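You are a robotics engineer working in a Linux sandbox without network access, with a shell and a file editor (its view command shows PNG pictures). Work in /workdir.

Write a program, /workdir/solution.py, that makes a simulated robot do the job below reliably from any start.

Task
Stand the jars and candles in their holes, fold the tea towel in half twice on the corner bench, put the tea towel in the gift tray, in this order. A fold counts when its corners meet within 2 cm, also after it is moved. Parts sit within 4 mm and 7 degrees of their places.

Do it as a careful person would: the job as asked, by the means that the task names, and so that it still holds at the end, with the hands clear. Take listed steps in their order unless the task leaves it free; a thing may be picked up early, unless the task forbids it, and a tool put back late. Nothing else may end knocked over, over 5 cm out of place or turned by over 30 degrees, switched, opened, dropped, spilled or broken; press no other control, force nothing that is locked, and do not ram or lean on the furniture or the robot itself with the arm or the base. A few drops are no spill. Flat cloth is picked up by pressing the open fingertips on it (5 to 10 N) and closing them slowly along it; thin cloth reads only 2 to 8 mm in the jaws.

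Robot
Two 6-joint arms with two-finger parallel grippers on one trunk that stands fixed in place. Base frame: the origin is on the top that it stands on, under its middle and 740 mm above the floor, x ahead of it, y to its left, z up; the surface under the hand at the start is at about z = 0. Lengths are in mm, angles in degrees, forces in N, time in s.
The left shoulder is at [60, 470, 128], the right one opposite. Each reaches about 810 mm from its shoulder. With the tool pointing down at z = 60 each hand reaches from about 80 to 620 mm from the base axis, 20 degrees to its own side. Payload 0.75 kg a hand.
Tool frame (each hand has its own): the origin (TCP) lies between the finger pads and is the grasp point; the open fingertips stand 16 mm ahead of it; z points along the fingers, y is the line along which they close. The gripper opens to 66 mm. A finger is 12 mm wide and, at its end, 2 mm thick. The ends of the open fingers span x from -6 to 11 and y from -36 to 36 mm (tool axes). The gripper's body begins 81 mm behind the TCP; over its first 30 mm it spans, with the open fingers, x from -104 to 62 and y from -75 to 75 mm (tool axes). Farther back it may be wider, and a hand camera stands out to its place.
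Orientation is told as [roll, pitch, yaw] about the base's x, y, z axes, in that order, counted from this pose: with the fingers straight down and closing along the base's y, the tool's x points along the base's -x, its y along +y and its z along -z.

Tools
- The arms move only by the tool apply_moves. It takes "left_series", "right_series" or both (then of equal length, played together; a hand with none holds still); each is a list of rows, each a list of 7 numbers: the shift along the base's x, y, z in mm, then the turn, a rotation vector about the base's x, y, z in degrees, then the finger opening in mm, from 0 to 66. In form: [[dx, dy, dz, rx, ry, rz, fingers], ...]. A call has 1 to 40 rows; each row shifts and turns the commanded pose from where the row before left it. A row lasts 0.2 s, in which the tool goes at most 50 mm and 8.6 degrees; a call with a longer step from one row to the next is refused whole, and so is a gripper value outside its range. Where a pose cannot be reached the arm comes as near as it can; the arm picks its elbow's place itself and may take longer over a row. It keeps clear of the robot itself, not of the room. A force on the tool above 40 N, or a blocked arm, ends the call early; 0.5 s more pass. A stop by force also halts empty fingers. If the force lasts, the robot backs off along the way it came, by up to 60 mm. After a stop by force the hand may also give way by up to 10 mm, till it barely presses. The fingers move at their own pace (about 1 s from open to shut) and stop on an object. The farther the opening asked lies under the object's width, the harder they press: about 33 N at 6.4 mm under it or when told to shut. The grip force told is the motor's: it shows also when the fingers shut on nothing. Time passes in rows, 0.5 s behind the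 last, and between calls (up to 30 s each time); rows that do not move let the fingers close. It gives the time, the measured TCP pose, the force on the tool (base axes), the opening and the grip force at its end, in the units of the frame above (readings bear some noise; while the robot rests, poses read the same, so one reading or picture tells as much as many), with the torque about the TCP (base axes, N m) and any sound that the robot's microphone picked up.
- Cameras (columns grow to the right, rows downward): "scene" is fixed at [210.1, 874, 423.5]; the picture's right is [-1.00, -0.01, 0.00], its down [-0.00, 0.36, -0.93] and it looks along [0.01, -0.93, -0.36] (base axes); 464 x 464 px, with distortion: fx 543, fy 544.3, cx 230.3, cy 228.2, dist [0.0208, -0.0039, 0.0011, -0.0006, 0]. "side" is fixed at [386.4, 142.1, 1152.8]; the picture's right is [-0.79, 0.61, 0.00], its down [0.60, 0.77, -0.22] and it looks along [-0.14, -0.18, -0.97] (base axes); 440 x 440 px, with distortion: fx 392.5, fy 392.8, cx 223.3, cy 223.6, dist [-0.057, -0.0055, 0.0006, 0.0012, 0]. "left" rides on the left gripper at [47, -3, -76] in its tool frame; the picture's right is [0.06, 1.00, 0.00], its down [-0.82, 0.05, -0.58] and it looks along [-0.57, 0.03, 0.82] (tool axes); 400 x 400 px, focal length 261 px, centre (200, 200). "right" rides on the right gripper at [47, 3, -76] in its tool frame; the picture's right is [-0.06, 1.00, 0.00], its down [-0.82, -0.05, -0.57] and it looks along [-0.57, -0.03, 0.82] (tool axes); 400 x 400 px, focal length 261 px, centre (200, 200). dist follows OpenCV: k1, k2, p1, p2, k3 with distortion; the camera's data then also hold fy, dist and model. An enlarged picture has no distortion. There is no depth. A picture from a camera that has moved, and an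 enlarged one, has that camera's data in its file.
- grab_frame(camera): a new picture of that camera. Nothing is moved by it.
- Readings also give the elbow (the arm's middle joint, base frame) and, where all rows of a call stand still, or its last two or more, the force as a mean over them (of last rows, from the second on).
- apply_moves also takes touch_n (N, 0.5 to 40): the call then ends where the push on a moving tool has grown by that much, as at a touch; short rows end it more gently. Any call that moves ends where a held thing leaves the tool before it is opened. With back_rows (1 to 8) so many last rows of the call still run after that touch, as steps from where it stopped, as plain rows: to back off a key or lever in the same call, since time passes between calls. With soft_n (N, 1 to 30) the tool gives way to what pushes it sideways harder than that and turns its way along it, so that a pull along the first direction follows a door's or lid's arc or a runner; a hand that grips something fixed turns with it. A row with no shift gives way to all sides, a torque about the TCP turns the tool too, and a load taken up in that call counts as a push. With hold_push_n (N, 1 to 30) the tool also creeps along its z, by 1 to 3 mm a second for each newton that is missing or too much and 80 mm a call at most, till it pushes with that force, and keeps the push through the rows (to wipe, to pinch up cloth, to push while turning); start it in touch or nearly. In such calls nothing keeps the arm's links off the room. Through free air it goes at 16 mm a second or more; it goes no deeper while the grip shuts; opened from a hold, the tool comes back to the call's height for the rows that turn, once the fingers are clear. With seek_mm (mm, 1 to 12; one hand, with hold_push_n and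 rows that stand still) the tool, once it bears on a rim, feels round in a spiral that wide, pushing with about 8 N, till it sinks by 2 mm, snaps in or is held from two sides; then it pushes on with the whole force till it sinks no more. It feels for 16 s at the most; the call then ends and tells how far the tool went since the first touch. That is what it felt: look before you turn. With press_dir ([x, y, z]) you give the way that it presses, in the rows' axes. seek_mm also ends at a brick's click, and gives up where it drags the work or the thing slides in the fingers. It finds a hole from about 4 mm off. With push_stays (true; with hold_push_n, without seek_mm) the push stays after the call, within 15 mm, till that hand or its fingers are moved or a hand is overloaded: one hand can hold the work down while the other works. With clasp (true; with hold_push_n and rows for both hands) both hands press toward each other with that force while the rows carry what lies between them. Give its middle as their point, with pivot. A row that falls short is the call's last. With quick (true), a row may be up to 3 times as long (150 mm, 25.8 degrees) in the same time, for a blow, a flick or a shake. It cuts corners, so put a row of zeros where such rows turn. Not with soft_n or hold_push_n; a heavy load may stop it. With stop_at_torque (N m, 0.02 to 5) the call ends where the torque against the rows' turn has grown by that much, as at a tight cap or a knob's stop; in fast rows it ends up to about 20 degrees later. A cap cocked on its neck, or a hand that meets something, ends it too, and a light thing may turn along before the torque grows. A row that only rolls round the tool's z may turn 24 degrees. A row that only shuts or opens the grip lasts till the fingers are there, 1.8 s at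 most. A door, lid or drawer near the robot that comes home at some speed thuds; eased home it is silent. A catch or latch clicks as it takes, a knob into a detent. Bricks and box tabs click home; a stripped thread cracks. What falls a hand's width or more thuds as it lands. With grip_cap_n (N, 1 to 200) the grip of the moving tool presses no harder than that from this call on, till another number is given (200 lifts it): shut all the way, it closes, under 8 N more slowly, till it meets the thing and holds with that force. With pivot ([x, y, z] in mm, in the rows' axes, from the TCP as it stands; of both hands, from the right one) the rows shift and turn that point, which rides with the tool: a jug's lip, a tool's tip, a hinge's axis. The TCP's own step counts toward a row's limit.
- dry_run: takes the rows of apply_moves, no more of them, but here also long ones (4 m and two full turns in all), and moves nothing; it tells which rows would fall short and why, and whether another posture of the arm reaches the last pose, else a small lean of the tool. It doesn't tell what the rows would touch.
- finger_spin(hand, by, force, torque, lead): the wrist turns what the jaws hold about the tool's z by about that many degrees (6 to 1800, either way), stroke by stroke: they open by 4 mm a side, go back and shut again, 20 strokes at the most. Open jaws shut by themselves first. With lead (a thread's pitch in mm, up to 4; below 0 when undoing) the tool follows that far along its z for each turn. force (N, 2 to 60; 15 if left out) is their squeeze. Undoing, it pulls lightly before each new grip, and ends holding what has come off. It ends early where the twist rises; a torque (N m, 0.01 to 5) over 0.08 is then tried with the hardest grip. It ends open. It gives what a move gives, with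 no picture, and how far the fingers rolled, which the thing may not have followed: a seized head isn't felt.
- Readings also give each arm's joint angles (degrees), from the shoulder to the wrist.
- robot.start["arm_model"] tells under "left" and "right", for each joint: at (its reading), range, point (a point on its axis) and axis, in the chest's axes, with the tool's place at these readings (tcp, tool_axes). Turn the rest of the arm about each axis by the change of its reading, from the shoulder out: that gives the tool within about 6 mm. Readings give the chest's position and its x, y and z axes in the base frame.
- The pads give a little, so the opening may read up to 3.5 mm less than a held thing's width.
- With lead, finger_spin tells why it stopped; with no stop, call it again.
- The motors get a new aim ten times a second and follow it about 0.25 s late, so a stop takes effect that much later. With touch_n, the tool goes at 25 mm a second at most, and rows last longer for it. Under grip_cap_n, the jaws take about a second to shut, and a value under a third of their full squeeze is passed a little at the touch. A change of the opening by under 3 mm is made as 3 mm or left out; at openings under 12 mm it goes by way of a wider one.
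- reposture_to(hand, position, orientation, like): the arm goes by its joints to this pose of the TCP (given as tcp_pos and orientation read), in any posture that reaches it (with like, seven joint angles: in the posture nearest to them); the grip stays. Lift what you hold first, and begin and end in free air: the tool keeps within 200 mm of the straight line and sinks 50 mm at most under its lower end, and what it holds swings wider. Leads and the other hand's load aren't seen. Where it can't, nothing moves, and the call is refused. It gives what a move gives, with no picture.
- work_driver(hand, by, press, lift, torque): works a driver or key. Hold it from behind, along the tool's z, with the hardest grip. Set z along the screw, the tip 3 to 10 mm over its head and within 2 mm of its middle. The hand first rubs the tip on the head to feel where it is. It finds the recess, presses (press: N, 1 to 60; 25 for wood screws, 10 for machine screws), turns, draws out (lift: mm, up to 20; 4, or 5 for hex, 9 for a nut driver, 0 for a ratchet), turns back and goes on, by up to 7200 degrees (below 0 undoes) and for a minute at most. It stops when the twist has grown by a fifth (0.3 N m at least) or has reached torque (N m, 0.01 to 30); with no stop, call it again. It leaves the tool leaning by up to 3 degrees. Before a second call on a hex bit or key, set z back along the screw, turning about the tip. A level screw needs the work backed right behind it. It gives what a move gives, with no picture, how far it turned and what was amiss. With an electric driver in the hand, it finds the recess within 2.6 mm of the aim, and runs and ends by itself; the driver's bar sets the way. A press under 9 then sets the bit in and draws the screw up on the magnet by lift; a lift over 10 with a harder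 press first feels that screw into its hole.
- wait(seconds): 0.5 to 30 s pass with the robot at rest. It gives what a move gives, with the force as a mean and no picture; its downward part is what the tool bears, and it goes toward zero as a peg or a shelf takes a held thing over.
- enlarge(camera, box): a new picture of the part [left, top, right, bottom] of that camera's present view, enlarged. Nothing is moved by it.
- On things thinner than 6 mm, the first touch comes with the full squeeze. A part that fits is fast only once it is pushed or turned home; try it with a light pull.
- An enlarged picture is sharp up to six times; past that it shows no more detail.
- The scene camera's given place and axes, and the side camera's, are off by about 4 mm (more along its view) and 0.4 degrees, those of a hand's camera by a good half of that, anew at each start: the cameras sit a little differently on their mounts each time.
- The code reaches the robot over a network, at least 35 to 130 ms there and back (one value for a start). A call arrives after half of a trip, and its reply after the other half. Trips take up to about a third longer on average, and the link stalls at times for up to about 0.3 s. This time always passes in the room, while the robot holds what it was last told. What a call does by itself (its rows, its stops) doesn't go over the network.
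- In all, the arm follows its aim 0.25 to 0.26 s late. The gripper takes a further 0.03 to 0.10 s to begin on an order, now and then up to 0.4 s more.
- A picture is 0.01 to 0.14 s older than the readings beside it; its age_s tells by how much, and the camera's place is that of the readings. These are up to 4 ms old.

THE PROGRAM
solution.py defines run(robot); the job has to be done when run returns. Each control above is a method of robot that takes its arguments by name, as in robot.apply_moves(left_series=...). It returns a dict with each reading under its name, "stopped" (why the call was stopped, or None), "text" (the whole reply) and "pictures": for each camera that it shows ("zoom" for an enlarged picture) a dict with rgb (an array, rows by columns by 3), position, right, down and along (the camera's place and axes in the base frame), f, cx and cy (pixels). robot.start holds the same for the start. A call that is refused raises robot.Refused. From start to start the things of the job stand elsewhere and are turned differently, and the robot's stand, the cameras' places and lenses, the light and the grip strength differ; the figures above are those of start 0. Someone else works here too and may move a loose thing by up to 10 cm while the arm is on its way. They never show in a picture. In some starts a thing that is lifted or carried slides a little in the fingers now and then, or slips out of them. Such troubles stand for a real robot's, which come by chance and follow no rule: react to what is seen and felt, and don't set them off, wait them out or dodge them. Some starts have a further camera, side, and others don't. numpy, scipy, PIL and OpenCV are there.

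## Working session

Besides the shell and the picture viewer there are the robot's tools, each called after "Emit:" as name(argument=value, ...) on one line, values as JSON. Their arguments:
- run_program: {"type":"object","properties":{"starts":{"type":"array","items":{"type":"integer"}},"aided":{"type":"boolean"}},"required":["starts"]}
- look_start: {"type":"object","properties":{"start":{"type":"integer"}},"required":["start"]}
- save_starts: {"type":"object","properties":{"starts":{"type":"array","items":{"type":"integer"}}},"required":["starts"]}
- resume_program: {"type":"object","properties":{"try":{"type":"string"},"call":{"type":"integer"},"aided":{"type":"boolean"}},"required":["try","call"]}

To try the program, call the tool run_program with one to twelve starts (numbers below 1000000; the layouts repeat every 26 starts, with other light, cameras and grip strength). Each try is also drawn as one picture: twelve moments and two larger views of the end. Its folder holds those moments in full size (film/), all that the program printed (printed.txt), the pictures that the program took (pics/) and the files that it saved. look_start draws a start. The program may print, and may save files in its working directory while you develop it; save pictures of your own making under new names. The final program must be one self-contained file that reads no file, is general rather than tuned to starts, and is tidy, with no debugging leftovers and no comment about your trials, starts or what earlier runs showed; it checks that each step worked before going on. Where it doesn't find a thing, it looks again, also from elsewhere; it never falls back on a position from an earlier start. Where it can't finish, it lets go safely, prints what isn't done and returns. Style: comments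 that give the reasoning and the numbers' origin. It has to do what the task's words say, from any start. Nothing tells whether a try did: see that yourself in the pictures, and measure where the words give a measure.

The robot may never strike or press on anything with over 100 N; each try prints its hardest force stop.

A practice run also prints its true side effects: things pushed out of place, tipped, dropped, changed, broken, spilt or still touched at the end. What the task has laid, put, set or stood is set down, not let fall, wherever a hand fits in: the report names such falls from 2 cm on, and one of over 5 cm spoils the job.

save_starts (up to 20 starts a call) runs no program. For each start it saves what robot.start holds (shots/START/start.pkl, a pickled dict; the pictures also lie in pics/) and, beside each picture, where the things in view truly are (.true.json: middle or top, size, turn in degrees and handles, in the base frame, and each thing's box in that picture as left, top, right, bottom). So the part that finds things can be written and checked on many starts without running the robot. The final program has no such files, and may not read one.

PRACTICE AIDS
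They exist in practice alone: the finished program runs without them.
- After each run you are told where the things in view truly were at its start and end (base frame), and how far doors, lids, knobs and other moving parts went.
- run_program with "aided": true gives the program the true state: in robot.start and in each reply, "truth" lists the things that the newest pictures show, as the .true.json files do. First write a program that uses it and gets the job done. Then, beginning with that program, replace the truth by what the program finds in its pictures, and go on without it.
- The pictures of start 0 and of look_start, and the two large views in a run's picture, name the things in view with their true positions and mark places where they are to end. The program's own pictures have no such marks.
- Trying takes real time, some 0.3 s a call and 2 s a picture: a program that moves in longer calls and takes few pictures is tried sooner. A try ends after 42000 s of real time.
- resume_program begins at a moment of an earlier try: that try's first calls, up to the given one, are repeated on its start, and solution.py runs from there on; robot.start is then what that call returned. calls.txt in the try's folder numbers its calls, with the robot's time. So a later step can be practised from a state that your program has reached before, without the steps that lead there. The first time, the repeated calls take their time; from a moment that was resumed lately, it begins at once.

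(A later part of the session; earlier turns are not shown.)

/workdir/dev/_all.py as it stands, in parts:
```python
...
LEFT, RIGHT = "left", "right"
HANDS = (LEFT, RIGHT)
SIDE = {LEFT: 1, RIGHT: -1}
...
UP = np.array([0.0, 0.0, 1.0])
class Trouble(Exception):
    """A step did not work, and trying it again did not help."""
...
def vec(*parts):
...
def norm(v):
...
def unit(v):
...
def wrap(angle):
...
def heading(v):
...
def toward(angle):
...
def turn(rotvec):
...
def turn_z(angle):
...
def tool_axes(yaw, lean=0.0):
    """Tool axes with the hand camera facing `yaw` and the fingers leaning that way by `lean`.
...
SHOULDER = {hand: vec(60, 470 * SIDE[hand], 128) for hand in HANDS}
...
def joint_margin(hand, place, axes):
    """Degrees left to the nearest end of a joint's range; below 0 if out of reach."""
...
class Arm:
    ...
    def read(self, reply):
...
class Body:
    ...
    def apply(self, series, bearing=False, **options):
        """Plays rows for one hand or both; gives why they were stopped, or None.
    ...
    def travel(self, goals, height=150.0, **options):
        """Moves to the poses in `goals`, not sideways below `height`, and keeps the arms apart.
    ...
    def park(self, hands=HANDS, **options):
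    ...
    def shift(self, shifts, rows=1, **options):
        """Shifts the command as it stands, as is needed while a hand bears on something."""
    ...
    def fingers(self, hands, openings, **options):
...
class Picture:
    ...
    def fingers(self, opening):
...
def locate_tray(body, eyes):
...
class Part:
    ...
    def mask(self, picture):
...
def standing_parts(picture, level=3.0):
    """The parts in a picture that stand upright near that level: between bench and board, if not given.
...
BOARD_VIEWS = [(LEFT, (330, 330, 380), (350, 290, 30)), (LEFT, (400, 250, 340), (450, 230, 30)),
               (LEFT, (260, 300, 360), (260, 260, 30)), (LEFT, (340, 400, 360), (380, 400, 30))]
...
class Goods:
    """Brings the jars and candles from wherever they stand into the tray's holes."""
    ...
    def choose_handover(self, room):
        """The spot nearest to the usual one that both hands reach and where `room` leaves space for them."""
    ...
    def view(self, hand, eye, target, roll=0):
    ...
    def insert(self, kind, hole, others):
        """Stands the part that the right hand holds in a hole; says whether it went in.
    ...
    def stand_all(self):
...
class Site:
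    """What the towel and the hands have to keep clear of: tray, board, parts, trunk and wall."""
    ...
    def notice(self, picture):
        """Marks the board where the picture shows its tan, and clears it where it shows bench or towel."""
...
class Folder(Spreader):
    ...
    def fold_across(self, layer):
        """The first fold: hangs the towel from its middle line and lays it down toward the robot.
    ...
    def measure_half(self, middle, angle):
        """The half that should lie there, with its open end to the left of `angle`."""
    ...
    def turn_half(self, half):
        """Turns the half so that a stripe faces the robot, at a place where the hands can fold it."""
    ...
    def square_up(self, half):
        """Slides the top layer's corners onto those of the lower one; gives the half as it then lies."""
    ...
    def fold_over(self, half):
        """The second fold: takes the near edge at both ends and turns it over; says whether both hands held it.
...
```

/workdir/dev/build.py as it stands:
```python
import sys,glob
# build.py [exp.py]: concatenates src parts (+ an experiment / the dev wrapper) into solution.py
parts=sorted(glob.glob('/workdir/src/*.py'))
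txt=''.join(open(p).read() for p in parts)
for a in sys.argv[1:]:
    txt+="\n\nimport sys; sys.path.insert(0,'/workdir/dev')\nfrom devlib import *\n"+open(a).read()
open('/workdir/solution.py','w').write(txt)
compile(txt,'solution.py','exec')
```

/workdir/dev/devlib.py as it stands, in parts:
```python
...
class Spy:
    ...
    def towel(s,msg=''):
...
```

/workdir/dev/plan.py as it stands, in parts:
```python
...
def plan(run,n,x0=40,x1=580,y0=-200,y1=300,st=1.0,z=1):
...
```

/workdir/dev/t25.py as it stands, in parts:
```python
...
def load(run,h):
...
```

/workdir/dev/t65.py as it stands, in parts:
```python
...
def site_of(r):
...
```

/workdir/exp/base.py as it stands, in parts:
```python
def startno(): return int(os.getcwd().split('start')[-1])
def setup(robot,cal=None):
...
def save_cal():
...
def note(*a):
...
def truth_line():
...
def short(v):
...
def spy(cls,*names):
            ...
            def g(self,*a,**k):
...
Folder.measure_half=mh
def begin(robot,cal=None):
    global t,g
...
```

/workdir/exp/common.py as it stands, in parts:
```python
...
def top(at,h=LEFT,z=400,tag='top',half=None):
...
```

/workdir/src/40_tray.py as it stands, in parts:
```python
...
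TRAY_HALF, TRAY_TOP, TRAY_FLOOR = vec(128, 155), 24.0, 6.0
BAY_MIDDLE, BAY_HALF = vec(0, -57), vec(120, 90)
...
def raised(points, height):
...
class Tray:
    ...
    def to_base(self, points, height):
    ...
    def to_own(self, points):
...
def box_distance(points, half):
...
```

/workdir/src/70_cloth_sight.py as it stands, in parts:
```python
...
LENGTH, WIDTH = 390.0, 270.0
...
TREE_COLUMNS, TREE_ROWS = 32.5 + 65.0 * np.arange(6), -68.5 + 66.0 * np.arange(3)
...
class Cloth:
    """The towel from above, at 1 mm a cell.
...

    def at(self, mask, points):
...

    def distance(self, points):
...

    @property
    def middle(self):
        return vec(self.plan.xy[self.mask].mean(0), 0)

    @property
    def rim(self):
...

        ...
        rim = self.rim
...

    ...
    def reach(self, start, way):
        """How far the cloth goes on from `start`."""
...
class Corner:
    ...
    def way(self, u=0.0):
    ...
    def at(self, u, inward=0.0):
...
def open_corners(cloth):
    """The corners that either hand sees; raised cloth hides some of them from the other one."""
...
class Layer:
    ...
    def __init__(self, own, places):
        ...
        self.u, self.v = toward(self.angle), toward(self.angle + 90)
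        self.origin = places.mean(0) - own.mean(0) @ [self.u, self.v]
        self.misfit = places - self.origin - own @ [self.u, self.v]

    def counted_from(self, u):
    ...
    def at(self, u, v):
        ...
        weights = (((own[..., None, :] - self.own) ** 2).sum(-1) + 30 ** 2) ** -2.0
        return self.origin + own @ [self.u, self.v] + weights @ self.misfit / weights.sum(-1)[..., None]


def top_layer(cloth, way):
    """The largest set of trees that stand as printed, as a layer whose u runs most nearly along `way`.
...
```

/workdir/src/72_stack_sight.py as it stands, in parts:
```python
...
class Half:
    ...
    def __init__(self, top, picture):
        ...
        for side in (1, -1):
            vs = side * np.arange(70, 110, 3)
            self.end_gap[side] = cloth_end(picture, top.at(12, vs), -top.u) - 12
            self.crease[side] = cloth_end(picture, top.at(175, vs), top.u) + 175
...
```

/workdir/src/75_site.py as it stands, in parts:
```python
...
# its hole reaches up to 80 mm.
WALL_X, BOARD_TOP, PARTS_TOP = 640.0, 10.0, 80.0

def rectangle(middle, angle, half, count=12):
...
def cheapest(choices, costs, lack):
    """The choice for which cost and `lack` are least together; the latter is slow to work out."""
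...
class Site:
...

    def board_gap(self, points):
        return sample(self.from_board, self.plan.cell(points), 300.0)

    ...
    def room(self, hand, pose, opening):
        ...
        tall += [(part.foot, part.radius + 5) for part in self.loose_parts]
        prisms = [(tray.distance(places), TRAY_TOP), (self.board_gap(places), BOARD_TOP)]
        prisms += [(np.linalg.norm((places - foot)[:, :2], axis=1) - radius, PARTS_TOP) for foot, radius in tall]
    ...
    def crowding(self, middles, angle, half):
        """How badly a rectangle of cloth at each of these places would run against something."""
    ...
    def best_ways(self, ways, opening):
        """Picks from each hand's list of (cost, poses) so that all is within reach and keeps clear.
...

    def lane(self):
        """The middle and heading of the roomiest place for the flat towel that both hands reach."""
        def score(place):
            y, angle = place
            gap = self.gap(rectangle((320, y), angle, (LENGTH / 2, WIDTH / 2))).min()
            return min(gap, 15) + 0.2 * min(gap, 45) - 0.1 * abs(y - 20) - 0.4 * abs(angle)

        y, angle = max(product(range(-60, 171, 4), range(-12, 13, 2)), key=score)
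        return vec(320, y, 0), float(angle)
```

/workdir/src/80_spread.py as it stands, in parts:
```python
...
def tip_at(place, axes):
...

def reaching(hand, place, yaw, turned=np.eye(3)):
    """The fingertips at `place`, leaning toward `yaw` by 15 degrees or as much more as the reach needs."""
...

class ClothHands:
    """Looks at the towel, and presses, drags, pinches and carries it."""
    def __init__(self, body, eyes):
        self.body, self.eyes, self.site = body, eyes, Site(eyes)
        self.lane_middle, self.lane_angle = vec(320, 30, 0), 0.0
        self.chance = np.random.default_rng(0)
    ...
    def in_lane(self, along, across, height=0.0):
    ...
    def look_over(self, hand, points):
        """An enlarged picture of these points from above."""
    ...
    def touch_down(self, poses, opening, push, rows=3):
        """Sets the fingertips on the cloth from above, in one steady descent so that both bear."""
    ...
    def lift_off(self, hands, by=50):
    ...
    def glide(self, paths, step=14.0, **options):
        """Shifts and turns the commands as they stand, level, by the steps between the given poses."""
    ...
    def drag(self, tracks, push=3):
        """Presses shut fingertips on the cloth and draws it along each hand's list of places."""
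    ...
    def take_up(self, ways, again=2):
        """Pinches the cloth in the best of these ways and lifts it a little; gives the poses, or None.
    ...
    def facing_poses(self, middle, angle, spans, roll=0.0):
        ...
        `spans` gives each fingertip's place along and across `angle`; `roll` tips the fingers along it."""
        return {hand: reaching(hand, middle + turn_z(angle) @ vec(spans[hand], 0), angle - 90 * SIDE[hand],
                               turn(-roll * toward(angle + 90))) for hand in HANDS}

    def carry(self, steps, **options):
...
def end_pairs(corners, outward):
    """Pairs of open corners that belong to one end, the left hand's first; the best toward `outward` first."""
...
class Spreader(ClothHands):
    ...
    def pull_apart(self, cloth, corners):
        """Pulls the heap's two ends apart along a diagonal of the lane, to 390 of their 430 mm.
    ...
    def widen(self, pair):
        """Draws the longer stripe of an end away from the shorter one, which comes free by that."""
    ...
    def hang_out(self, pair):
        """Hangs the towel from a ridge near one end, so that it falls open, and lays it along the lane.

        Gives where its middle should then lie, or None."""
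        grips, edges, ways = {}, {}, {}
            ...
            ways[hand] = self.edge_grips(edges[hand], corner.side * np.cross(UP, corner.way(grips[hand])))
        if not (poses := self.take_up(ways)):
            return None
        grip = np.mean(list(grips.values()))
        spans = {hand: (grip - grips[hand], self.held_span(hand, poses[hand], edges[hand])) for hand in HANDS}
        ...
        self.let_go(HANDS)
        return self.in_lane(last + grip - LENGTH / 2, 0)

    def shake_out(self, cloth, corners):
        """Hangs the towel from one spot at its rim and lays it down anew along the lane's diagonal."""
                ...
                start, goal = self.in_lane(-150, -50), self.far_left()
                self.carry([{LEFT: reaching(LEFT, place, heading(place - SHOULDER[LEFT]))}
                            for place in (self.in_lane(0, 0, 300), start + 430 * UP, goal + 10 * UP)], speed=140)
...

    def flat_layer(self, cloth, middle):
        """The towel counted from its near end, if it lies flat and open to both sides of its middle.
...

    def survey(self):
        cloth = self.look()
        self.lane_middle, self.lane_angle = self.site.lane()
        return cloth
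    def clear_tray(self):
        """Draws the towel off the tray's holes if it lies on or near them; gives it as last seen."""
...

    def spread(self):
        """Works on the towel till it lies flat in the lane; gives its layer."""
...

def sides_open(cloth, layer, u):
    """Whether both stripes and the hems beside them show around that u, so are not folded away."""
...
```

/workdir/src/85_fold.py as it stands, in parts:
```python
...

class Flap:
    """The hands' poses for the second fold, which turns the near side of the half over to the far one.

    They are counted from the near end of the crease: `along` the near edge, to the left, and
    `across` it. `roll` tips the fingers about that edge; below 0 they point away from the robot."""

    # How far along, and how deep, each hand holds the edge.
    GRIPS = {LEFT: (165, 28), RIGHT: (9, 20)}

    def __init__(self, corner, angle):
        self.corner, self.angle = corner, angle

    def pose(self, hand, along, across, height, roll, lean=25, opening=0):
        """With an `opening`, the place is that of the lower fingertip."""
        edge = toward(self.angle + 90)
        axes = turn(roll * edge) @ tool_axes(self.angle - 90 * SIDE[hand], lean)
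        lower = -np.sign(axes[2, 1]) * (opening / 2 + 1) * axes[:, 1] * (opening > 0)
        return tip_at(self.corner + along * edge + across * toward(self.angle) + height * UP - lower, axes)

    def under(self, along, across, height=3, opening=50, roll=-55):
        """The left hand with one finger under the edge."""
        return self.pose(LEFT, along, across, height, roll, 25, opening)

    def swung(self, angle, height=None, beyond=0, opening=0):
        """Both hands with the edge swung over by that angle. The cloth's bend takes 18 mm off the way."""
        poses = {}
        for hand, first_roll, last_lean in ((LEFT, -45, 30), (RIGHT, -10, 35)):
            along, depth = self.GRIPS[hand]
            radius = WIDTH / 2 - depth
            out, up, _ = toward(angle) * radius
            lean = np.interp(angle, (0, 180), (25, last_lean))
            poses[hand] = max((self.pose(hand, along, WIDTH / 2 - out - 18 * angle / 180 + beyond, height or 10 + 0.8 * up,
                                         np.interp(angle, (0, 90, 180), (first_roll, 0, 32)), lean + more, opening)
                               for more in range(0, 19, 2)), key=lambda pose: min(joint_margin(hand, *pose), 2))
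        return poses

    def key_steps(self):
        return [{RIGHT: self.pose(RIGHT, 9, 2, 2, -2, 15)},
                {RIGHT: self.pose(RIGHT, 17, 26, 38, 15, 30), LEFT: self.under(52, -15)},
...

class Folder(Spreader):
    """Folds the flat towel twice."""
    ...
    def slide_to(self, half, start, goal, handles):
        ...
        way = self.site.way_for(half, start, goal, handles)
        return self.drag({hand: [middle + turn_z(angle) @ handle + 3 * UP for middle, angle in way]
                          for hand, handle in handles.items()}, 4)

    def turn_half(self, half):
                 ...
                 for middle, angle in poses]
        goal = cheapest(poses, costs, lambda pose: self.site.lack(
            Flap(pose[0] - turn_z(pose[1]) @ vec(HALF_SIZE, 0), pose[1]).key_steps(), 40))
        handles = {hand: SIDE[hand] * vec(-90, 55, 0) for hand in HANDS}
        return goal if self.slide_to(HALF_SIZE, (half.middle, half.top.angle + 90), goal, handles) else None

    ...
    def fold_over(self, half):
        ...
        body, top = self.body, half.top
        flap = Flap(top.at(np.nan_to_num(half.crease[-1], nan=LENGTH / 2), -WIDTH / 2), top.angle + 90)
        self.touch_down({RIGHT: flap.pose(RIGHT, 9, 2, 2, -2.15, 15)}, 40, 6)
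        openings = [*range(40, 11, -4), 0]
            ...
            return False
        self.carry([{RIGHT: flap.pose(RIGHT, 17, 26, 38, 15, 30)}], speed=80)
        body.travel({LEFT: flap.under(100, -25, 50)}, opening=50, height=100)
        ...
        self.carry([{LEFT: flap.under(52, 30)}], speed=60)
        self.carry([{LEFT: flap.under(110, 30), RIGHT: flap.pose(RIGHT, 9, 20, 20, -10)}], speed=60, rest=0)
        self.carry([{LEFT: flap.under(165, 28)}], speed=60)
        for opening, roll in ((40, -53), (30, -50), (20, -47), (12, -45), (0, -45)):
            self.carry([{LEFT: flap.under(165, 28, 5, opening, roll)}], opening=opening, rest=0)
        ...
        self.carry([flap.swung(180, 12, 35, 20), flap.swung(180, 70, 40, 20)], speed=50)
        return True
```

View /workdir/viz/a.png

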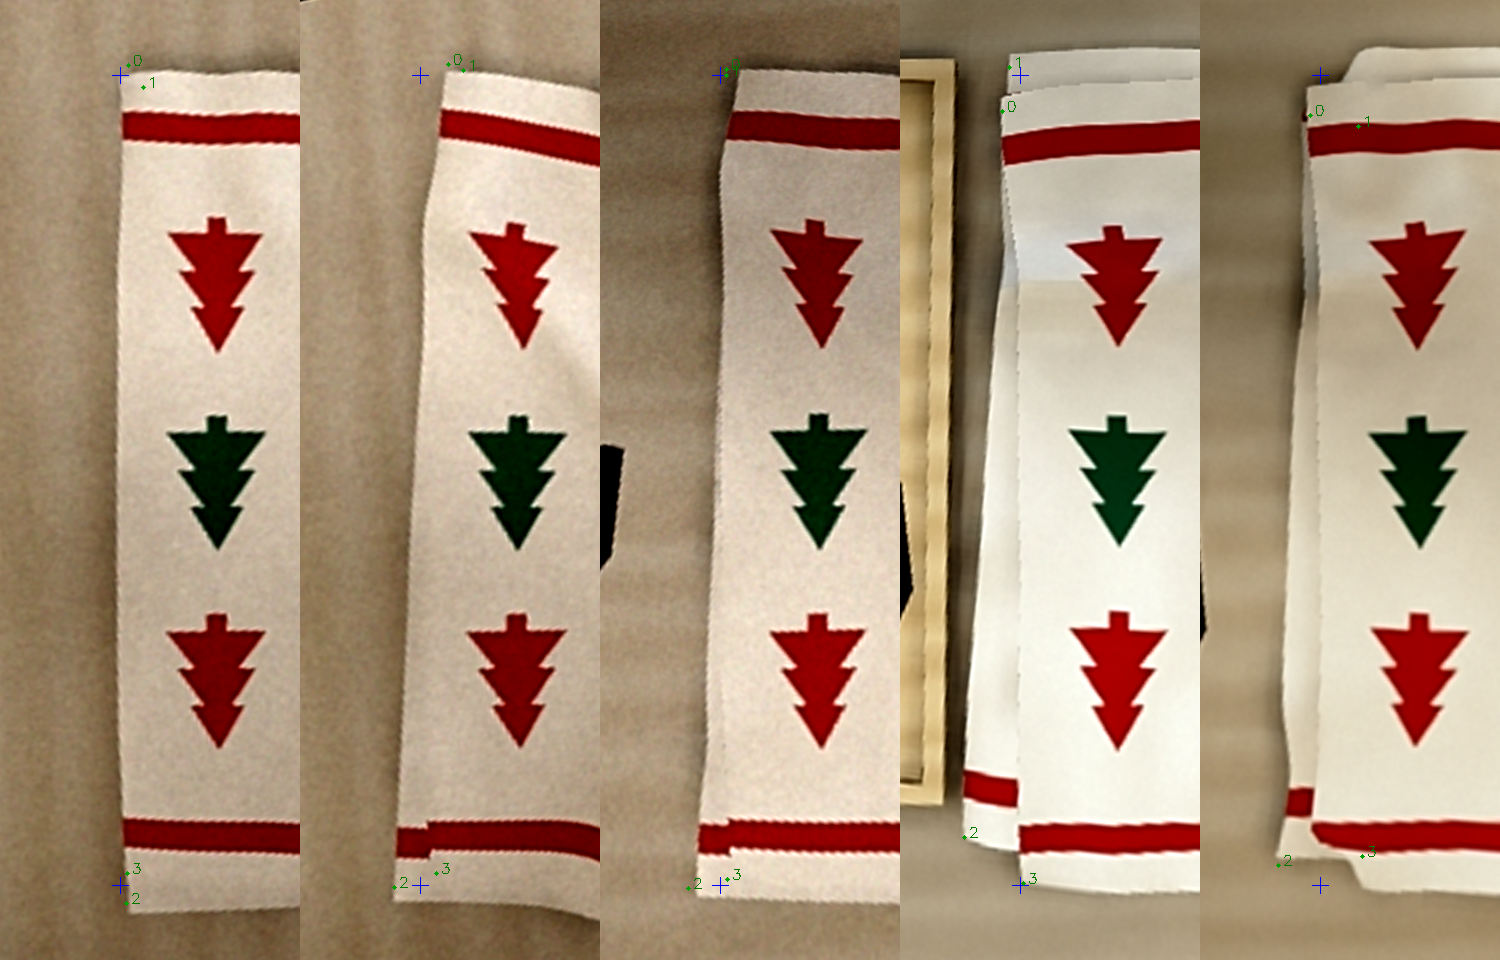

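```bash
cd /workdir; sed -n 40,52p src/40_tray.py; python3 - <<'EOF'
def edit(path,*pairs):
    s=open(path).read()
    for a,b in pairs:
        assert a in s,(path,a[:60]); s=s.replace(a,b)
    open(path,'w').write(s)
def between(path,a,b,new):
    s=open(path).read(); i=s.index(a); j=s.index(b,i) if b else len(s); open(path,'w').write(s[:i]+new+s[j:])
open('dev/ed.py','w').write('''def edit(path,*pairs):
    s=open(path).read()
    for a,b in pairs:
        assert a in s,(path,a[:60]); s=s.replace(a,b)
    open(path,'w').write(s)
def between(path,a,b,new):
    s=open(path).read(); i=s.index(a); j=s.index(b,i) if b else len(s); open(path,'w').write(s[:i]+new+s[j:])
''')
edit('src/70_cloth_sight.py',('''        self.origin = places.mean(0) - own.mean(0) @ [self.u, self.v]
        self.misfit = places - self.origin - own @ [self.u, self.v]
''','''        # The weave shears by a few degrees; that is allowed for as far as the trees tell of it.
        rigid = np.array([self.u, self.v])
        self.weave = rigid + np.linalg.solve(a.T @ a + 2000 * np.eye(2), a.T @ (raised(b, 0) - a @ rigid))
        self.origin = places.mean(0) - own.mean(0) @ self.weave
        self.misfit = places - self.origin - own @ self.weave
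'''),("self.origin + own @ [self.u, self.v] + weights","self.origin + own @ self.weave + weights"))
edit('src/72_stack_sight.py',('''            vs = side * np.arange(70, 110, 3)
''','''            # These lines run on white, to either side of the stripe.
            vs = side * vec(np.arange(95, 108, 2), 124, 126, 128)
'''))
between('src/80_spread.py','def reaching(','class ClothHands','''def tipped(hand, place, angle, roll=0.0, leans=range(15, 75, 3), opening=0, side=None):
    """The fingertips at `place`, closing along `angle` and tipped that way by `roll`.

    They lean to the right of it (`side` 1, as suits the left hand) or to the left by the first of
    `leans` that is within reach. With an `opening`, the place is that of the lower fingertip."""
    def leaning(lean):
        axes = turn(-roll * toward(angle + 90)) @ tool_axes(angle - 90 * (side or SIDE[hand]), lean)
        return tip_at(place + np.sign(opening * axes[2, 1]) * (opening / 2 + 1) * axes[:, 1], axes)

    return max(map(leaning, leans), key=lambda pose: min(joint_margin(hand, *pose), 2))


''')
edit('src/80_spread.py',('''        return {hand: reaching(hand, middle + turn_z(angle) @ vec(spans[hand], 0), angle - 90 * SIDE[hand],
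                               turn(-roll * toward(angle + 90))) for hand in HANDS}''','''        return {hand: tipped(hand, middle + turn_z(angle) @ vec(spans[hand], 0), angle, roll) for hand in HANDS}'''),
("reaching(LEFT, place, heading(place - SHOULDER[LEFT]))","tipped(LEFT, place, heading(place - SHOULDER[LEFT]) + 90)"),
('''        Gives where its middle should then lie, or None."""''','''        Says whether it got hold of it."""'''),
('''        if not (poses := self.take_up(ways)):
            return None
        grip =''','''        if not (poses := self.take_up(ways)):
            return False
        grip ='''),("        return self.in_lane(last + grip - LENGTH / 2, 0)\n","        return True\n"),
("self.lane_middle, self.lane_angle = self.site.lane()","self.lane_middle, self.lane_angle, self.lane_gap = self.site.lane()"),
("self.lane_middle, self.lane_angle = vec(320, 30, 0), 0.0","self.lane_middle, self.lane_angle, self.lane_gap = vec(320, 30, 0), 0.0, 0.0"))
between('src/80_spread.py','    def flat_layer(','    def survey(','''    def flat_layer(self, cloth):
        """The towel counted from its near end, if it lies flat and open from there to beyond its middle."""
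        found = top_layer(cloth, toward(self.lane_angle))
        if found is None or len(found.own) < 8 or abs(wrap(found.angle - self.lane_angle)) > 18:
            return None
        # A wavy hem may keep the first column of trees from being found.
        for layer in (found, found.counted_from(TREE_COLUMNS[0] - TREE_COLUMNS[1])):
            ends = [cloth.reach(layer.at(20, v), -layer.u) - 20 for v in (-125, -100, -35, 30, 100, 125)]
            if (np.abs(ends).max() < 9 and TREE_COLUMNS[3] <= layer.own[:, 0].max() <= TREE_COLUMNS[-1]
                    and sides_open(cloth, layer, 70) and sides_open(cloth, layer, LENGTH / 2)):
                return layer
        return None

''')
between('src/80_spread.py','    def spread(self):','def sides_open','''    def push_aside(self, hand, middle, push):
        """Presses on the middle of the tray or the board and draws it 3 cm away from the lane."""
        path = [tip_at(middle + [0, SIDE[hand] * by, 0], tool_axes(heading(middle - SHOULDER[hand]))) for by in (0, 36)]
        self.touch_down({hand: path[0]}, 0, push)
        self.glide({hand: path}, step=6, hold_push_n=push)
        self.lift_off([hand], 90)

    def spread(self):
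        """Works on the towel till it lies flat in the lane; gives its layer."""
        hung, widened, pulls = False, False, 0
        for _ in range(9):
            cloth = self.survey()
            if layer := self.flat_layer(cloth):
                return layer
            # The end by which the towel has just hung lies at the far side, folded over.
            corners, outward = open_corners(cloth), toward(0) * (-0.3 if hung else 0.05)
            pairs = end_pairs(corners, outward) if cloth.span > 290 else []
            narrow = pairs and norm(pairs[0][0].at(40) - pairs[0][1].at(40)) < 150
            widened = narrow and not widened and self.widen(pairs[0])
            hung = not widened and any(self.hang_out(pair) for pair in pairs[:2])
            if widened or hung:
                pulls = 0
            elif pulls < 3 and self.pull_apart(cloth, corners):
                pulls += 1
            else:
                pulls = 0
                self.shake_out(cloth, corners)
        raise Trouble("the tea towel cannot be spread out")


''')
between('src/75_site.py','    def lane(self):',None,'''    def lane(self):
        """The middle and heading of the roomiest place for the flat towel that both hands reach, and the gap it leaves."""
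        def gap(y, angle):
            return self.gap(rectangle((320, y), angle, (LENGTH / 2, WIDTH / 2), 24)).min()

        def score(place):
            room = gap(*place)
            return min(room, 15) + 0.2 * min(room, 45) - 0.1 * abs(place[0] - 20) - 0.4 * abs(place[1])

        y, angle = max(product(range(-60, 171, 4), range(-12, 13, 2)), key=score)
        return vec(320, y, 0), float(angle), gap(y, angle)
''')
edit('src/75_site.py',("prisms = [(tray.distance(places), TRAY_TOP),","prisms = [(np.maximum(tray.distance(places), -tray.distance(places, BAY_MIDDLE, BAY_HALF)), TRAY_TOP),\n                 "),
("    def board_gap(self, points):",'''    @property
    def board_middle(self):
        return vec(self.plan.xy[self.board].mean(0), BOARD_FLOOR)

    def board_gap(self, points):'''),
("WALL_X, BOARD_TOP, PARTS_TOP = 640.0, 10.0, 80.0","WALL_X, BOARD_FLOOR, BOARD_TOP, PARTS_TOP = 640.0, 6.0, 10.0, 80.0"))

between('src/85_fold.py','class Flap:','class Folder','''class Flap:
    """The hands' poses for the second fold, which turns the near side of the half over to the far one.

    `place` tells where the cloth lies that is so far along from the crease and across from the near
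    edge; `angle` points across. The fingers are rolled toward the cloth that hangs from them."""

    # How far along, and how deep, each hand holds the edge.
    GRIPS = {LEFT: (165, 28), RIGHT: (9, 20)}

    def __init__(self, place, angle):
        self.place, self.angle = place, angle

    def right(self, along, across, height, roll, lean=25):
        return tipped(RIGHT, self.place(along, across) + height * UP, self.angle, roll, [lean])

    def under(self, along, across, height=3, opening=50, roll=55):
        """The left hand with one finger under the edge."""
        return tipped(LEFT, self.place(along, across) + height * UP, self.angle, roll, [25], opening)

    def swung(self, angle, height=None, beyond=0, opening=0):
        """Both hands with the edge swung over by that angle. The cloth's bend takes 18 mm off the way."""
        poses = {}
        for hand, first_roll, last_lean in ((LEFT, 45, 30), (RIGHT, 10, 35)):
            along, depth = self.GRIPS[hand]
            start, end = self.place(along, depth), self.place(along, WIDTH - depth)
            out, up, _ = toward(angle)
            place = start + (1 - out) / 2 * (end - start) + (beyond - 18 * angle / 180) * toward(self.angle)
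            poses[hand] = tipped(hand, place + (height or 10 + 0.4 * up * norm(end - start)) * UP, self.angle,
                                 np.interp(angle, (0, 90, 180), (first_roll, 0, -32)),
                                 np.interp(angle, (0, 180), (25, last_lean)) + np.arange(0, 19, 2), opening)
        return poses

    def key_steps(self):
        return [{RIGHT: self.right(9, 2, 2, 2, 15)}, {RIGHT: self.right(17, 26, 38, -15, 30), LEFT: self.under(52, -15)},
                {LEFT: self.under(165, 28)}, self.swung(90), self.swung(180, 11), self.swung(180, 12, 35, 20)]


''')
edit('src/85_fold.py',('''        goal = cheapest(poses, costs, lambda pose: self.site.lack(
            Flap(pose[0] - turn_z(pose[1]) @ vec(HALF_SIZE, 0), pose[1]).key_steps(), 40))
        handles = {hand: SIDE[hand] * vec(-90, 55, 0) for hand in HANDS}
''','''
        def lack(pose):
            place = lambda along, across: pose[0] + turn_z(pose[1]) @ vec(vec(across, along) - HALF_SIZE, 0)
            return self.site.lack(Flap(place, pose[1]).key_steps(), 40)

        goal = cheapest(poses, costs, lack)
        # At these corners the fingers pull most of the cloth after them, and push little ahead.
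        handles = {hand: SIDE[hand] * vec(-100, 62, 0) for hand in HANDS}
'''),
('''        return self.drag({hand: [middle + turn_z(angle) @ handle + 3 * UP for middle, angle in way]
                          for hand, handle in handles.items()}, 4)''','''        # The fingers part a little as they go, which keeps the cloth between them taut.
        return self.drag({hand: [middle + turn_z(angle) @ (handle + 5 * i / len(way) * unit(handle)) + 3 * UP
                                 for i, (middle, angle) in enumerate(way)] for hand, handle in handles.items()})'''),
('''        flap = Flap(top.at(np.nan_to_num(half.crease[-1], nan=LENGTH / 2), -WIDTH / 2), top.angle + 90)
        self.touch_down({RIGHT: flap.pose(RIGHT, 9, 2, 2, -2.15, 15)}, 40, 6)''','''        crease = np.nan_to_num(half.crease[-1], nan=LENGTH / 2)
        flap = Flap(lambda along, across: top.at(crease - along, across - WIDTH / 2), top.angle + 90)
        self.touch_down({RIGHT: flap.right(9, 2, 2, 2.15, 15)}, 40, 6)'''),
("flap.pose(RIGHT, 17, 26, 38, 15, 30)","flap.right(17, 26, 38, -15, 30)"),("flap.pose(RIGHT, 9, 20, 20, -10)","flap.right(9, 20, 20, 10)"),
("((40, -53), (30, -50), (20, -47), (12, -45), (0, -45))","((40, 53), (30, 50), (20, 47), (12, 45), (0, 45))"))
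EOF
cat > src/88_stow.py <<'EOF'


# ---------------------------------------------------------------- putting the towel in the tray

class Scoop:
    """The right hand's poses for taking the folded towel by its first crease, which encloses all layers.

    `edge` is the middle of that crease and `angle` points from there along the towel. `side` is
    the way the hand faces, which stays so till it lets go."""

    DEPTH, OPENING = 30, 30
    HANG = LENGTH / 2 - DEPTH

    def __init__(self, edge, angle, side):
        self.edge, self.angle, self.side = edge, angle, side

    def pose(self, along, height, roll, opening=0):
        place = self.edge + along * toward(self.angle) + height * UP
        outward = np.sign(toward(self.angle - 90 * self.side) @ (place - SHOULDER[RIGHT]))
        return {RIGHT: tipped(RIGHT, place, self.angle, roll, outward * np.arange(0, 41, 5), opening, self.side)}

    def under(self, along, height):
        return self.pose(along, height, 35, self.OPENING)

    def lifting(self):
        """Up and over the towel, so that it is not dragged."""
        return [self.pose(self.DEPTH + share * self.HANG, height * self.HANG, roll)
                for share, height, roll in ((0.1, 0.2, 30), (0.5, 0.8, 15), (0.8, 1.1, 0), (0.8, 1.55, 0))]

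    def laying(self):
        """Down till the open end trails, and back to lay the crease at `edge`."""
        return [self.pose(self.DEPTH + share * self.HANG, TRAY_FLOOR + height * self.HANG, roll) for share, height, roll in (
            (1.0, 1.55, 0), (1.0, 1.04, 0), (0.75, 0.92, 0), (0.5, 0.75, 10), (0.3, 0.52, 20), (0.12, 0.25, 30), (0, 0.08, 30))]

    def leaving(self):
        return [self.pose(self.DEPTH - 12, 32, 30), self.pose(self.DEPTH - 35, 90, 20)]


class Packer(Folder):
    """Carries the folded towel into the tray's bay."""

    def measure_quarter(self, middle, angle, hand=LEFT, height=6.0):
        """The folded towel that should lie there, with its open end to the left of `angle`."""
        picture = self.look_over(hand, rectangle(middle, angle, QUARTER_SIZE + 30, 3))
        cloth = Cloth([picture], height)
        return Quarter(cloth, picture, angle) if cloth.mask.any() else None

    def bay_scoop(self, side):
        """The better of the two ways round in which the towel fits the bay, and how far it falls short."""
        tray = self.eyes.tray
        scoops = [Scoop(tray.to_base(BAY_MIDDLE, 0) - LENGTH / 4 * toward(angle), angle, side)
                  for angle in (tray.pose[2], tray.pose[2] + 180)]
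        return min(((scoop, self.site.lack(scoop.laying() + scoop.leaving(), 10)) for scoop in scoops), key=lambda entry: entry[1])

    def anchor_ways(self, middle, angle):
        """Ways for the left hand to hold the open end down."""
        place = middle + turn_z(angle) @ vec(-20, 50, 7)
        return [(0.2 * lean, [tip_at(place, tool_axes(yaw, lean))]) for yaw in range(-120, 1, 30) for lean in (20, 35)]

    def take_quarter(self, quarter):
        """Slides a finger under the crease and grips all layers; gives the scoop, or None."""
        def scoop_at(middle, angle, side):
            return Scoop(middle - LENGTH / 4 * toward(angle + 90), angle + 90, side)

        def lack(choice):
            scoop = scoop_at(*choice)
            return self.site.lack([scoop.under(-15, 0), scoop.under(30, 4), *scoop.lifting()], 30) + in_bay[choice[2]]

        in_bay = {side: self.bay_scoop(side)[1] for side in (1, -1)}
        choices = [(quarter.middle + [x, y, 0], quarter.angle + turned, side) for x in range(-160, 41, 20)
                   for y in range(-60, 101, 20) for turned in (-30, -15, 0, 15, 30) for side in (1, -1)]
        costs = [0.5 * self.site.crowding(middle, angle, QUARTER_SIZE) + 3 * (moved > 0) + 0.02 * moved
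                 for middle, angle, _ in choices for moved in [norm(middle - quarter.middle) + 2 * abs(angle - quarter.angle)]]
        middle, angle, side = cheapest(choices, costs, lack)
        if norm(middle - quarter.middle) + abs(angle - quarter.angle) > 0:
            self.slide_to(QUARTER_SIZE, (quarter.middle, quarter.angle), (middle, angle),
                          {hand: vec(0, 72 * SIDE[hand], 0) for hand in HANDS})
            quarter = self.measure_quarter(middle, angle)
        body, scoop = self.body, Scoop(quarter.crease, quarter.angle + 90, side)
        inside = scoop.under(scoop.DEPTH, 4)[RIGHT]
        paths, _ = self.site.best_ways({LEFT: self.anchor_ways(quarter.middle, quarter.angle), RIGHT: [(0, [inside])]}, 10)
        self.touch_down({LEFT: paths[LEFT][0]}, 0, 4)
        pressing = dict(hold_push_n=3, press_dir=[0, 0, -1])
        body.travel(scoop.under(-15, 50), opening=scoop.OPENING, height=100)
        self.carry([scoop.under(-15, 12)], speed=100)
        self.carry([scoop.under(-15, -1)], speed=40, bearing=True)
        body.fingers([RIGHT], [scoop.OPENING] * 2, **pressing)
        body.shift({RIGHT: (15 + scoop.DEPTH) * toward(scoop.angle)}, rows=8, **pressing)
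        self.carry([{RIGHT: inside}], speed=60, rest=0, bearing=True)
        # The jaws shut about the lower finger.
        down = -np.sign(inside[1][2, 1]) * inside[1][:, 1]
        body.apply({RIGHT: [vec(down * scoop.OPENING / 6, 0, 0, 0, scoop.OPENING * left / 3).tolist() for left in (2, 1, 0)]
                    + [[0] * 7] * 2}, bearing=True)
        self.lift_off([LEFT], 60)
        body.park([LEFT])
        return scoop

    def lay_in_bay(self, scoop):
        body, bay = self.body, self.bay_scoop(scoop.side)[0]
        self.carry(scoop.lifting(), speed=100)
        steps = bay.laying()
        body.travel(steps[0], speed=140, rest=4)
        self.carry(steps[1:], speed=90)
        body.fingers([RIGHT], [24])
        self.carry(bay.leaving(), speed=60)
        return bay
EOF
cat >> src/72_stack_sight.py <<'EOF'


class Quarter:
    """The towel folded twice, as the rectangle round its outline; its open end lies to the left of `angle`."""

    def __init__(self, cloth, picture, near_angle):
        middle, size, angle = cv2.minAreaRect(cloth.rim[:, :2].astype(np.float32))
        quarters = round((near_angle - angle) / 90)
        self.middle, self.angle = vec(middle, 0), angle + 90 * quarters
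        self.width, self.length = size[::-1] if quarters % 2 else size
        self.fill = cloth.mask.sum() / (self.width * self.length)
        inward = toward(self.angle + 90)
        self.crease = self.middle - cloth.reach(self.middle, -inward) * inward
EOF
```

```text
        return raised(points, height) @ turn_z(self.pose[2]).T + vec(self.pose[:2], 0)

    def to_own(self, points):
        return ((raised(points, 0) - vec(self.pose[:2], 0)) @ turn_z(self.pose[2]))[..., :2]

    def distance(self, points):
        """Level distance from the tray's outline; below 0 inside."""
        return box_distance(self.to_own(points), TRAY_HALF)


def box_distance(points, half):
    beyond = abs(points) - half
    return np.linalg.norm(np.maximum(beyond, 0), axis=-1) + np.minimum(beyond.max(-1), 0)
```

```bash
cd /workdir; grep -c "def tipped" src/80_spread.py; grep -c "def push_aside" src/80_spread.py; ls -l src | awk '{print $5,$9}' | tr '\n' ' '; python3 - <<'EOF'
import sys; sys.path.insert(0,'dev')
from ed import *
edit('src/40_tray.py',('''    def distance(self, points):
        """Level distance from the tray's outline; below 0 inside."""
        return box_distance(self.to_own(points), TRAY_HALF)''','''    def distance(self, points, middle=0.0, half=TRAY_HALF):
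        """Level distance from the tray's outline, or from another box in it; below 0 inside."""
        return box_distance(self.to_own(points) - middle, half)'''))
between('exp/base.py','def begin(',None,'''spy(Packer,'take_quarter','lay_in_bay'); spy(Spreader,'push_aside')
_mq=Packer.measure_quarter
def mq(self,*a):
    r=_mq(self,*a); note('QUARTER',[S.np],r and (short(r.middle),int(r.angle),int(r.width),int(r.length),round(r.fill,2)),truth_line()); return r
Packer.measure_quarter=mq
_bw=Site.best_ways
def bw(self,*a):
    r=_bw(self,*a)
    if r[1]>0.5: note('SHORT',list(a[0]),'%.0f'%r[1],[(int(joint_margin(h,*p[0])),int(min(self.room(h,q,a[1]) for q in p))) for h,p in r[0].items()])
    return r
Site.best_ways=bw
def keep_site(): save_cal(); pickle.dump(t.site.from_board,open('site.pkl','wb'))
def begin(robot,cal=None):
    global t,g
    setup(robot,cal); t=Packer(b,e); g=Goods(b,e)
    if cal: t.site.from_board=pickle.load(open(f'/workdir/runs/{cal}_start{startno()}/site.pkl','rb')); t.site.board=t.site.from_board<0; t.lane_middle,t.lane_angle,t.lane_gap=t.site.lane(); keep_site(); return
    p=g.view(*BOARD_VIEWS[0]); t.site.notice(p); t.site.loose_parts=standing_parts(p); t.lane_middle,t.lane_angle,t.lane_gap=t.site.lane()
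    t.survey(); note('GAP',t.lane_gap)
    if t.lane_gap<18: t.push_aside(RIGHT,e.tray.to_base(vec(0,0),TRAY_FLOOR),12); locate_tray(b,e)
    cloth=t.clear_tray(); g.choose_handover(lambda q:np.minimum(t.room(q),cloth.distance(q))); note('HANDOVER',g.handover)
    try: g.stand_all(); t.site.loose_parts=[]
    except Trouble as x: note('TROUBLE',x)
    t.survey(); note('PARTS DONE; GAP',t.lane_gap)
    if t.lane_gap<30: t.push_aside(LEFT,t.site.board_middle,4)
    keep_site()
''')
EOF
cat > exp/k4.py <<'EOF'
def run(robot):
    try:
        begin(robot)
        for k in range(3):
            layer=t.spread(); note('FLAT',short(layer),t.lane_middle,t.lane_angle,t.lane_gap); keep_site()
            m=t.fold_across(layer)
            if m is None: continue
            half=t.measure_half(m,t.lane_angle-90)
            if half and all(not abs(c-196)>10 for c in half.crease.values()): break
        else: raise Trouble('no half')
        goal=t.turn_half(half)
        half=t.square_up(t.measure_half(*goal))
        for k in range(2):
            if t.fold_over(half): break
            half=t.measure_half(*goal)
        else: raise Trouble('no quarter')
        q=t.measure_quarter(half.top.at(LENGTH/4,WIDTH/4),half.top.angle+90)
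        bay=t.lay_in_bay(t.take_quarter(q))
        t.measure_quarter(e.tray.to_base(BAY_MIDDLE,0),bay.angle-90,RIGHT,12.0)
    except Trouble as x: note('TROUBLE',x); print(x)
EOF
python3 dev/build.py exp/base.py exp/k4.py; cd dev; python3 t65.py; cat > t68.py <<'EOF'
from t65 import *
for r in ('089_start3','089_start7','089_start10','089_start15','089_start19','089_start24'):
    f=Packer.__new__(Packer); f.site=site_of(r); f.eyes=f.site.eyes
    print(r,f.eyes.tray.pose,[(s,int(f.bay_scoop(s)[0].angle),round(f.bay_scoop(s)[1],1)) for s in (1,-1)],[[round(f.site.lack([sc.under(-15,0),sc.under(30,4),*sc.lifting()],30),1) for sc in [Scoop(vec(400,y,0),90,s) for s in (1,-1)]] for y in (-50,40)])
EOF
python3 t68.py
```

```text
1
1
  5953 10_core.py 1536 15_bias.py 10052 20_motion.py 9908 30_picture.py 8050 40_tray.py 6395 45_eyes.py 1964 50_survey.py 7384 55_parts_sight.py 12979 60_parts.py 14272 70_cloth_sight.py 2626 72_stack_sight.py 7604 75_site.py 19132 80_spread.py 10055 85_fold.py 5757 88_stow.py 089_start3 [ 382.28 -252.7   182.88] [(1, 182, 0), (-1, 182, 0)] [[np.float64(15.6), np.float64(17.9)], [9.7, 9.7]]
089_start7 [ 409.73 -372.68  275.11] [(1, 455, 0), (-1, 275, 0)] [[9.7, 9.7], [9.7, 9.7]]
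089_start10 [ 360.87 -174.62  144.48] [(1, 144, 0), (-1, 324, 0)] [[np.float64(11.7), np.float64(12.0)], [np.float64(15.7), np.float64(15.4)]]
089_start15 [ 373.37 -459.96  246.92] [(1, 426, 0), (-1, 246, 0)] [[9.7, 9.7], [9.7, 9.7]]
089_start19 [ 346.88 -228.33  179.67] [(1, 179, 0), (-1, 179, 0)] [[np.float64(13.5), np.float64(14.3)], [np.float64(11.3), np.float64(11.4)]]
089_start24 [ 324.37 -204.78  238.26] [(1, 238, 0), (-1, 238, 0)] [[np.float64(29.4), np.float64(17.1)], [9.7, 9.7]]Traceback (most recent call last):
  File "/workdir/dev/t65.py", line 11, in <module>
    t0=time.time(); goal=f.turn_half(types.SimpleNamespace(middle=vec(mid,0),top=types.SimpleNamespace(angle=ang+180)))
                         ~~~~~~~~~~~^^^^^^^^^^^^^^^^^^^^^^^^^^^^^^^^^^^^^^^^^^^^^^^^^^^^^^^^^^^^^^^^^^^^^^^^^^^^^^^^^^^
  File "/workdir/dev/_all.py", line 2273, in turn_half
    return goal if self.slide_to(HALF_SIZE, (half.middle, half.top.angle + 90), goal, handles) else None
                   ~~~~~~~~~~~~~^^^^^^^^^^^^^^^^^^^^^^^^^^^^^^^^^^^^^^^^^^^^^^^^^^^^^^^^^^^^^^
  File "/workdir/dev/_all.py", line 2257, in slide_to
    return self.drag({hand: [middle + turn_z(angle) @ (handle + 5 * i / len(way) * unit(handle)) + 3 * UP
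           ~~~~~~~~~^^^^^^^^^^^^^^^^^^^^^^^^^^^^^^^^^^^^^^^^^^^^^^^^^^^^^^^^^^^^^^^^^^^^^^^^^^^^^^^^^^^^^
                             for i, (middle, angle) in enumerate(way)] for hand, handle in handles.items()})
                             ^^^^^^^^^^^^^^^^^^^^^^^^^^^^^^^^^^^^^^^^^^^^^^^^^^^^^^^^^^^^^^^^^^^^^^^^^^^^^^^
TypeError: drag() missing 1 required positional argument: 'push'
```

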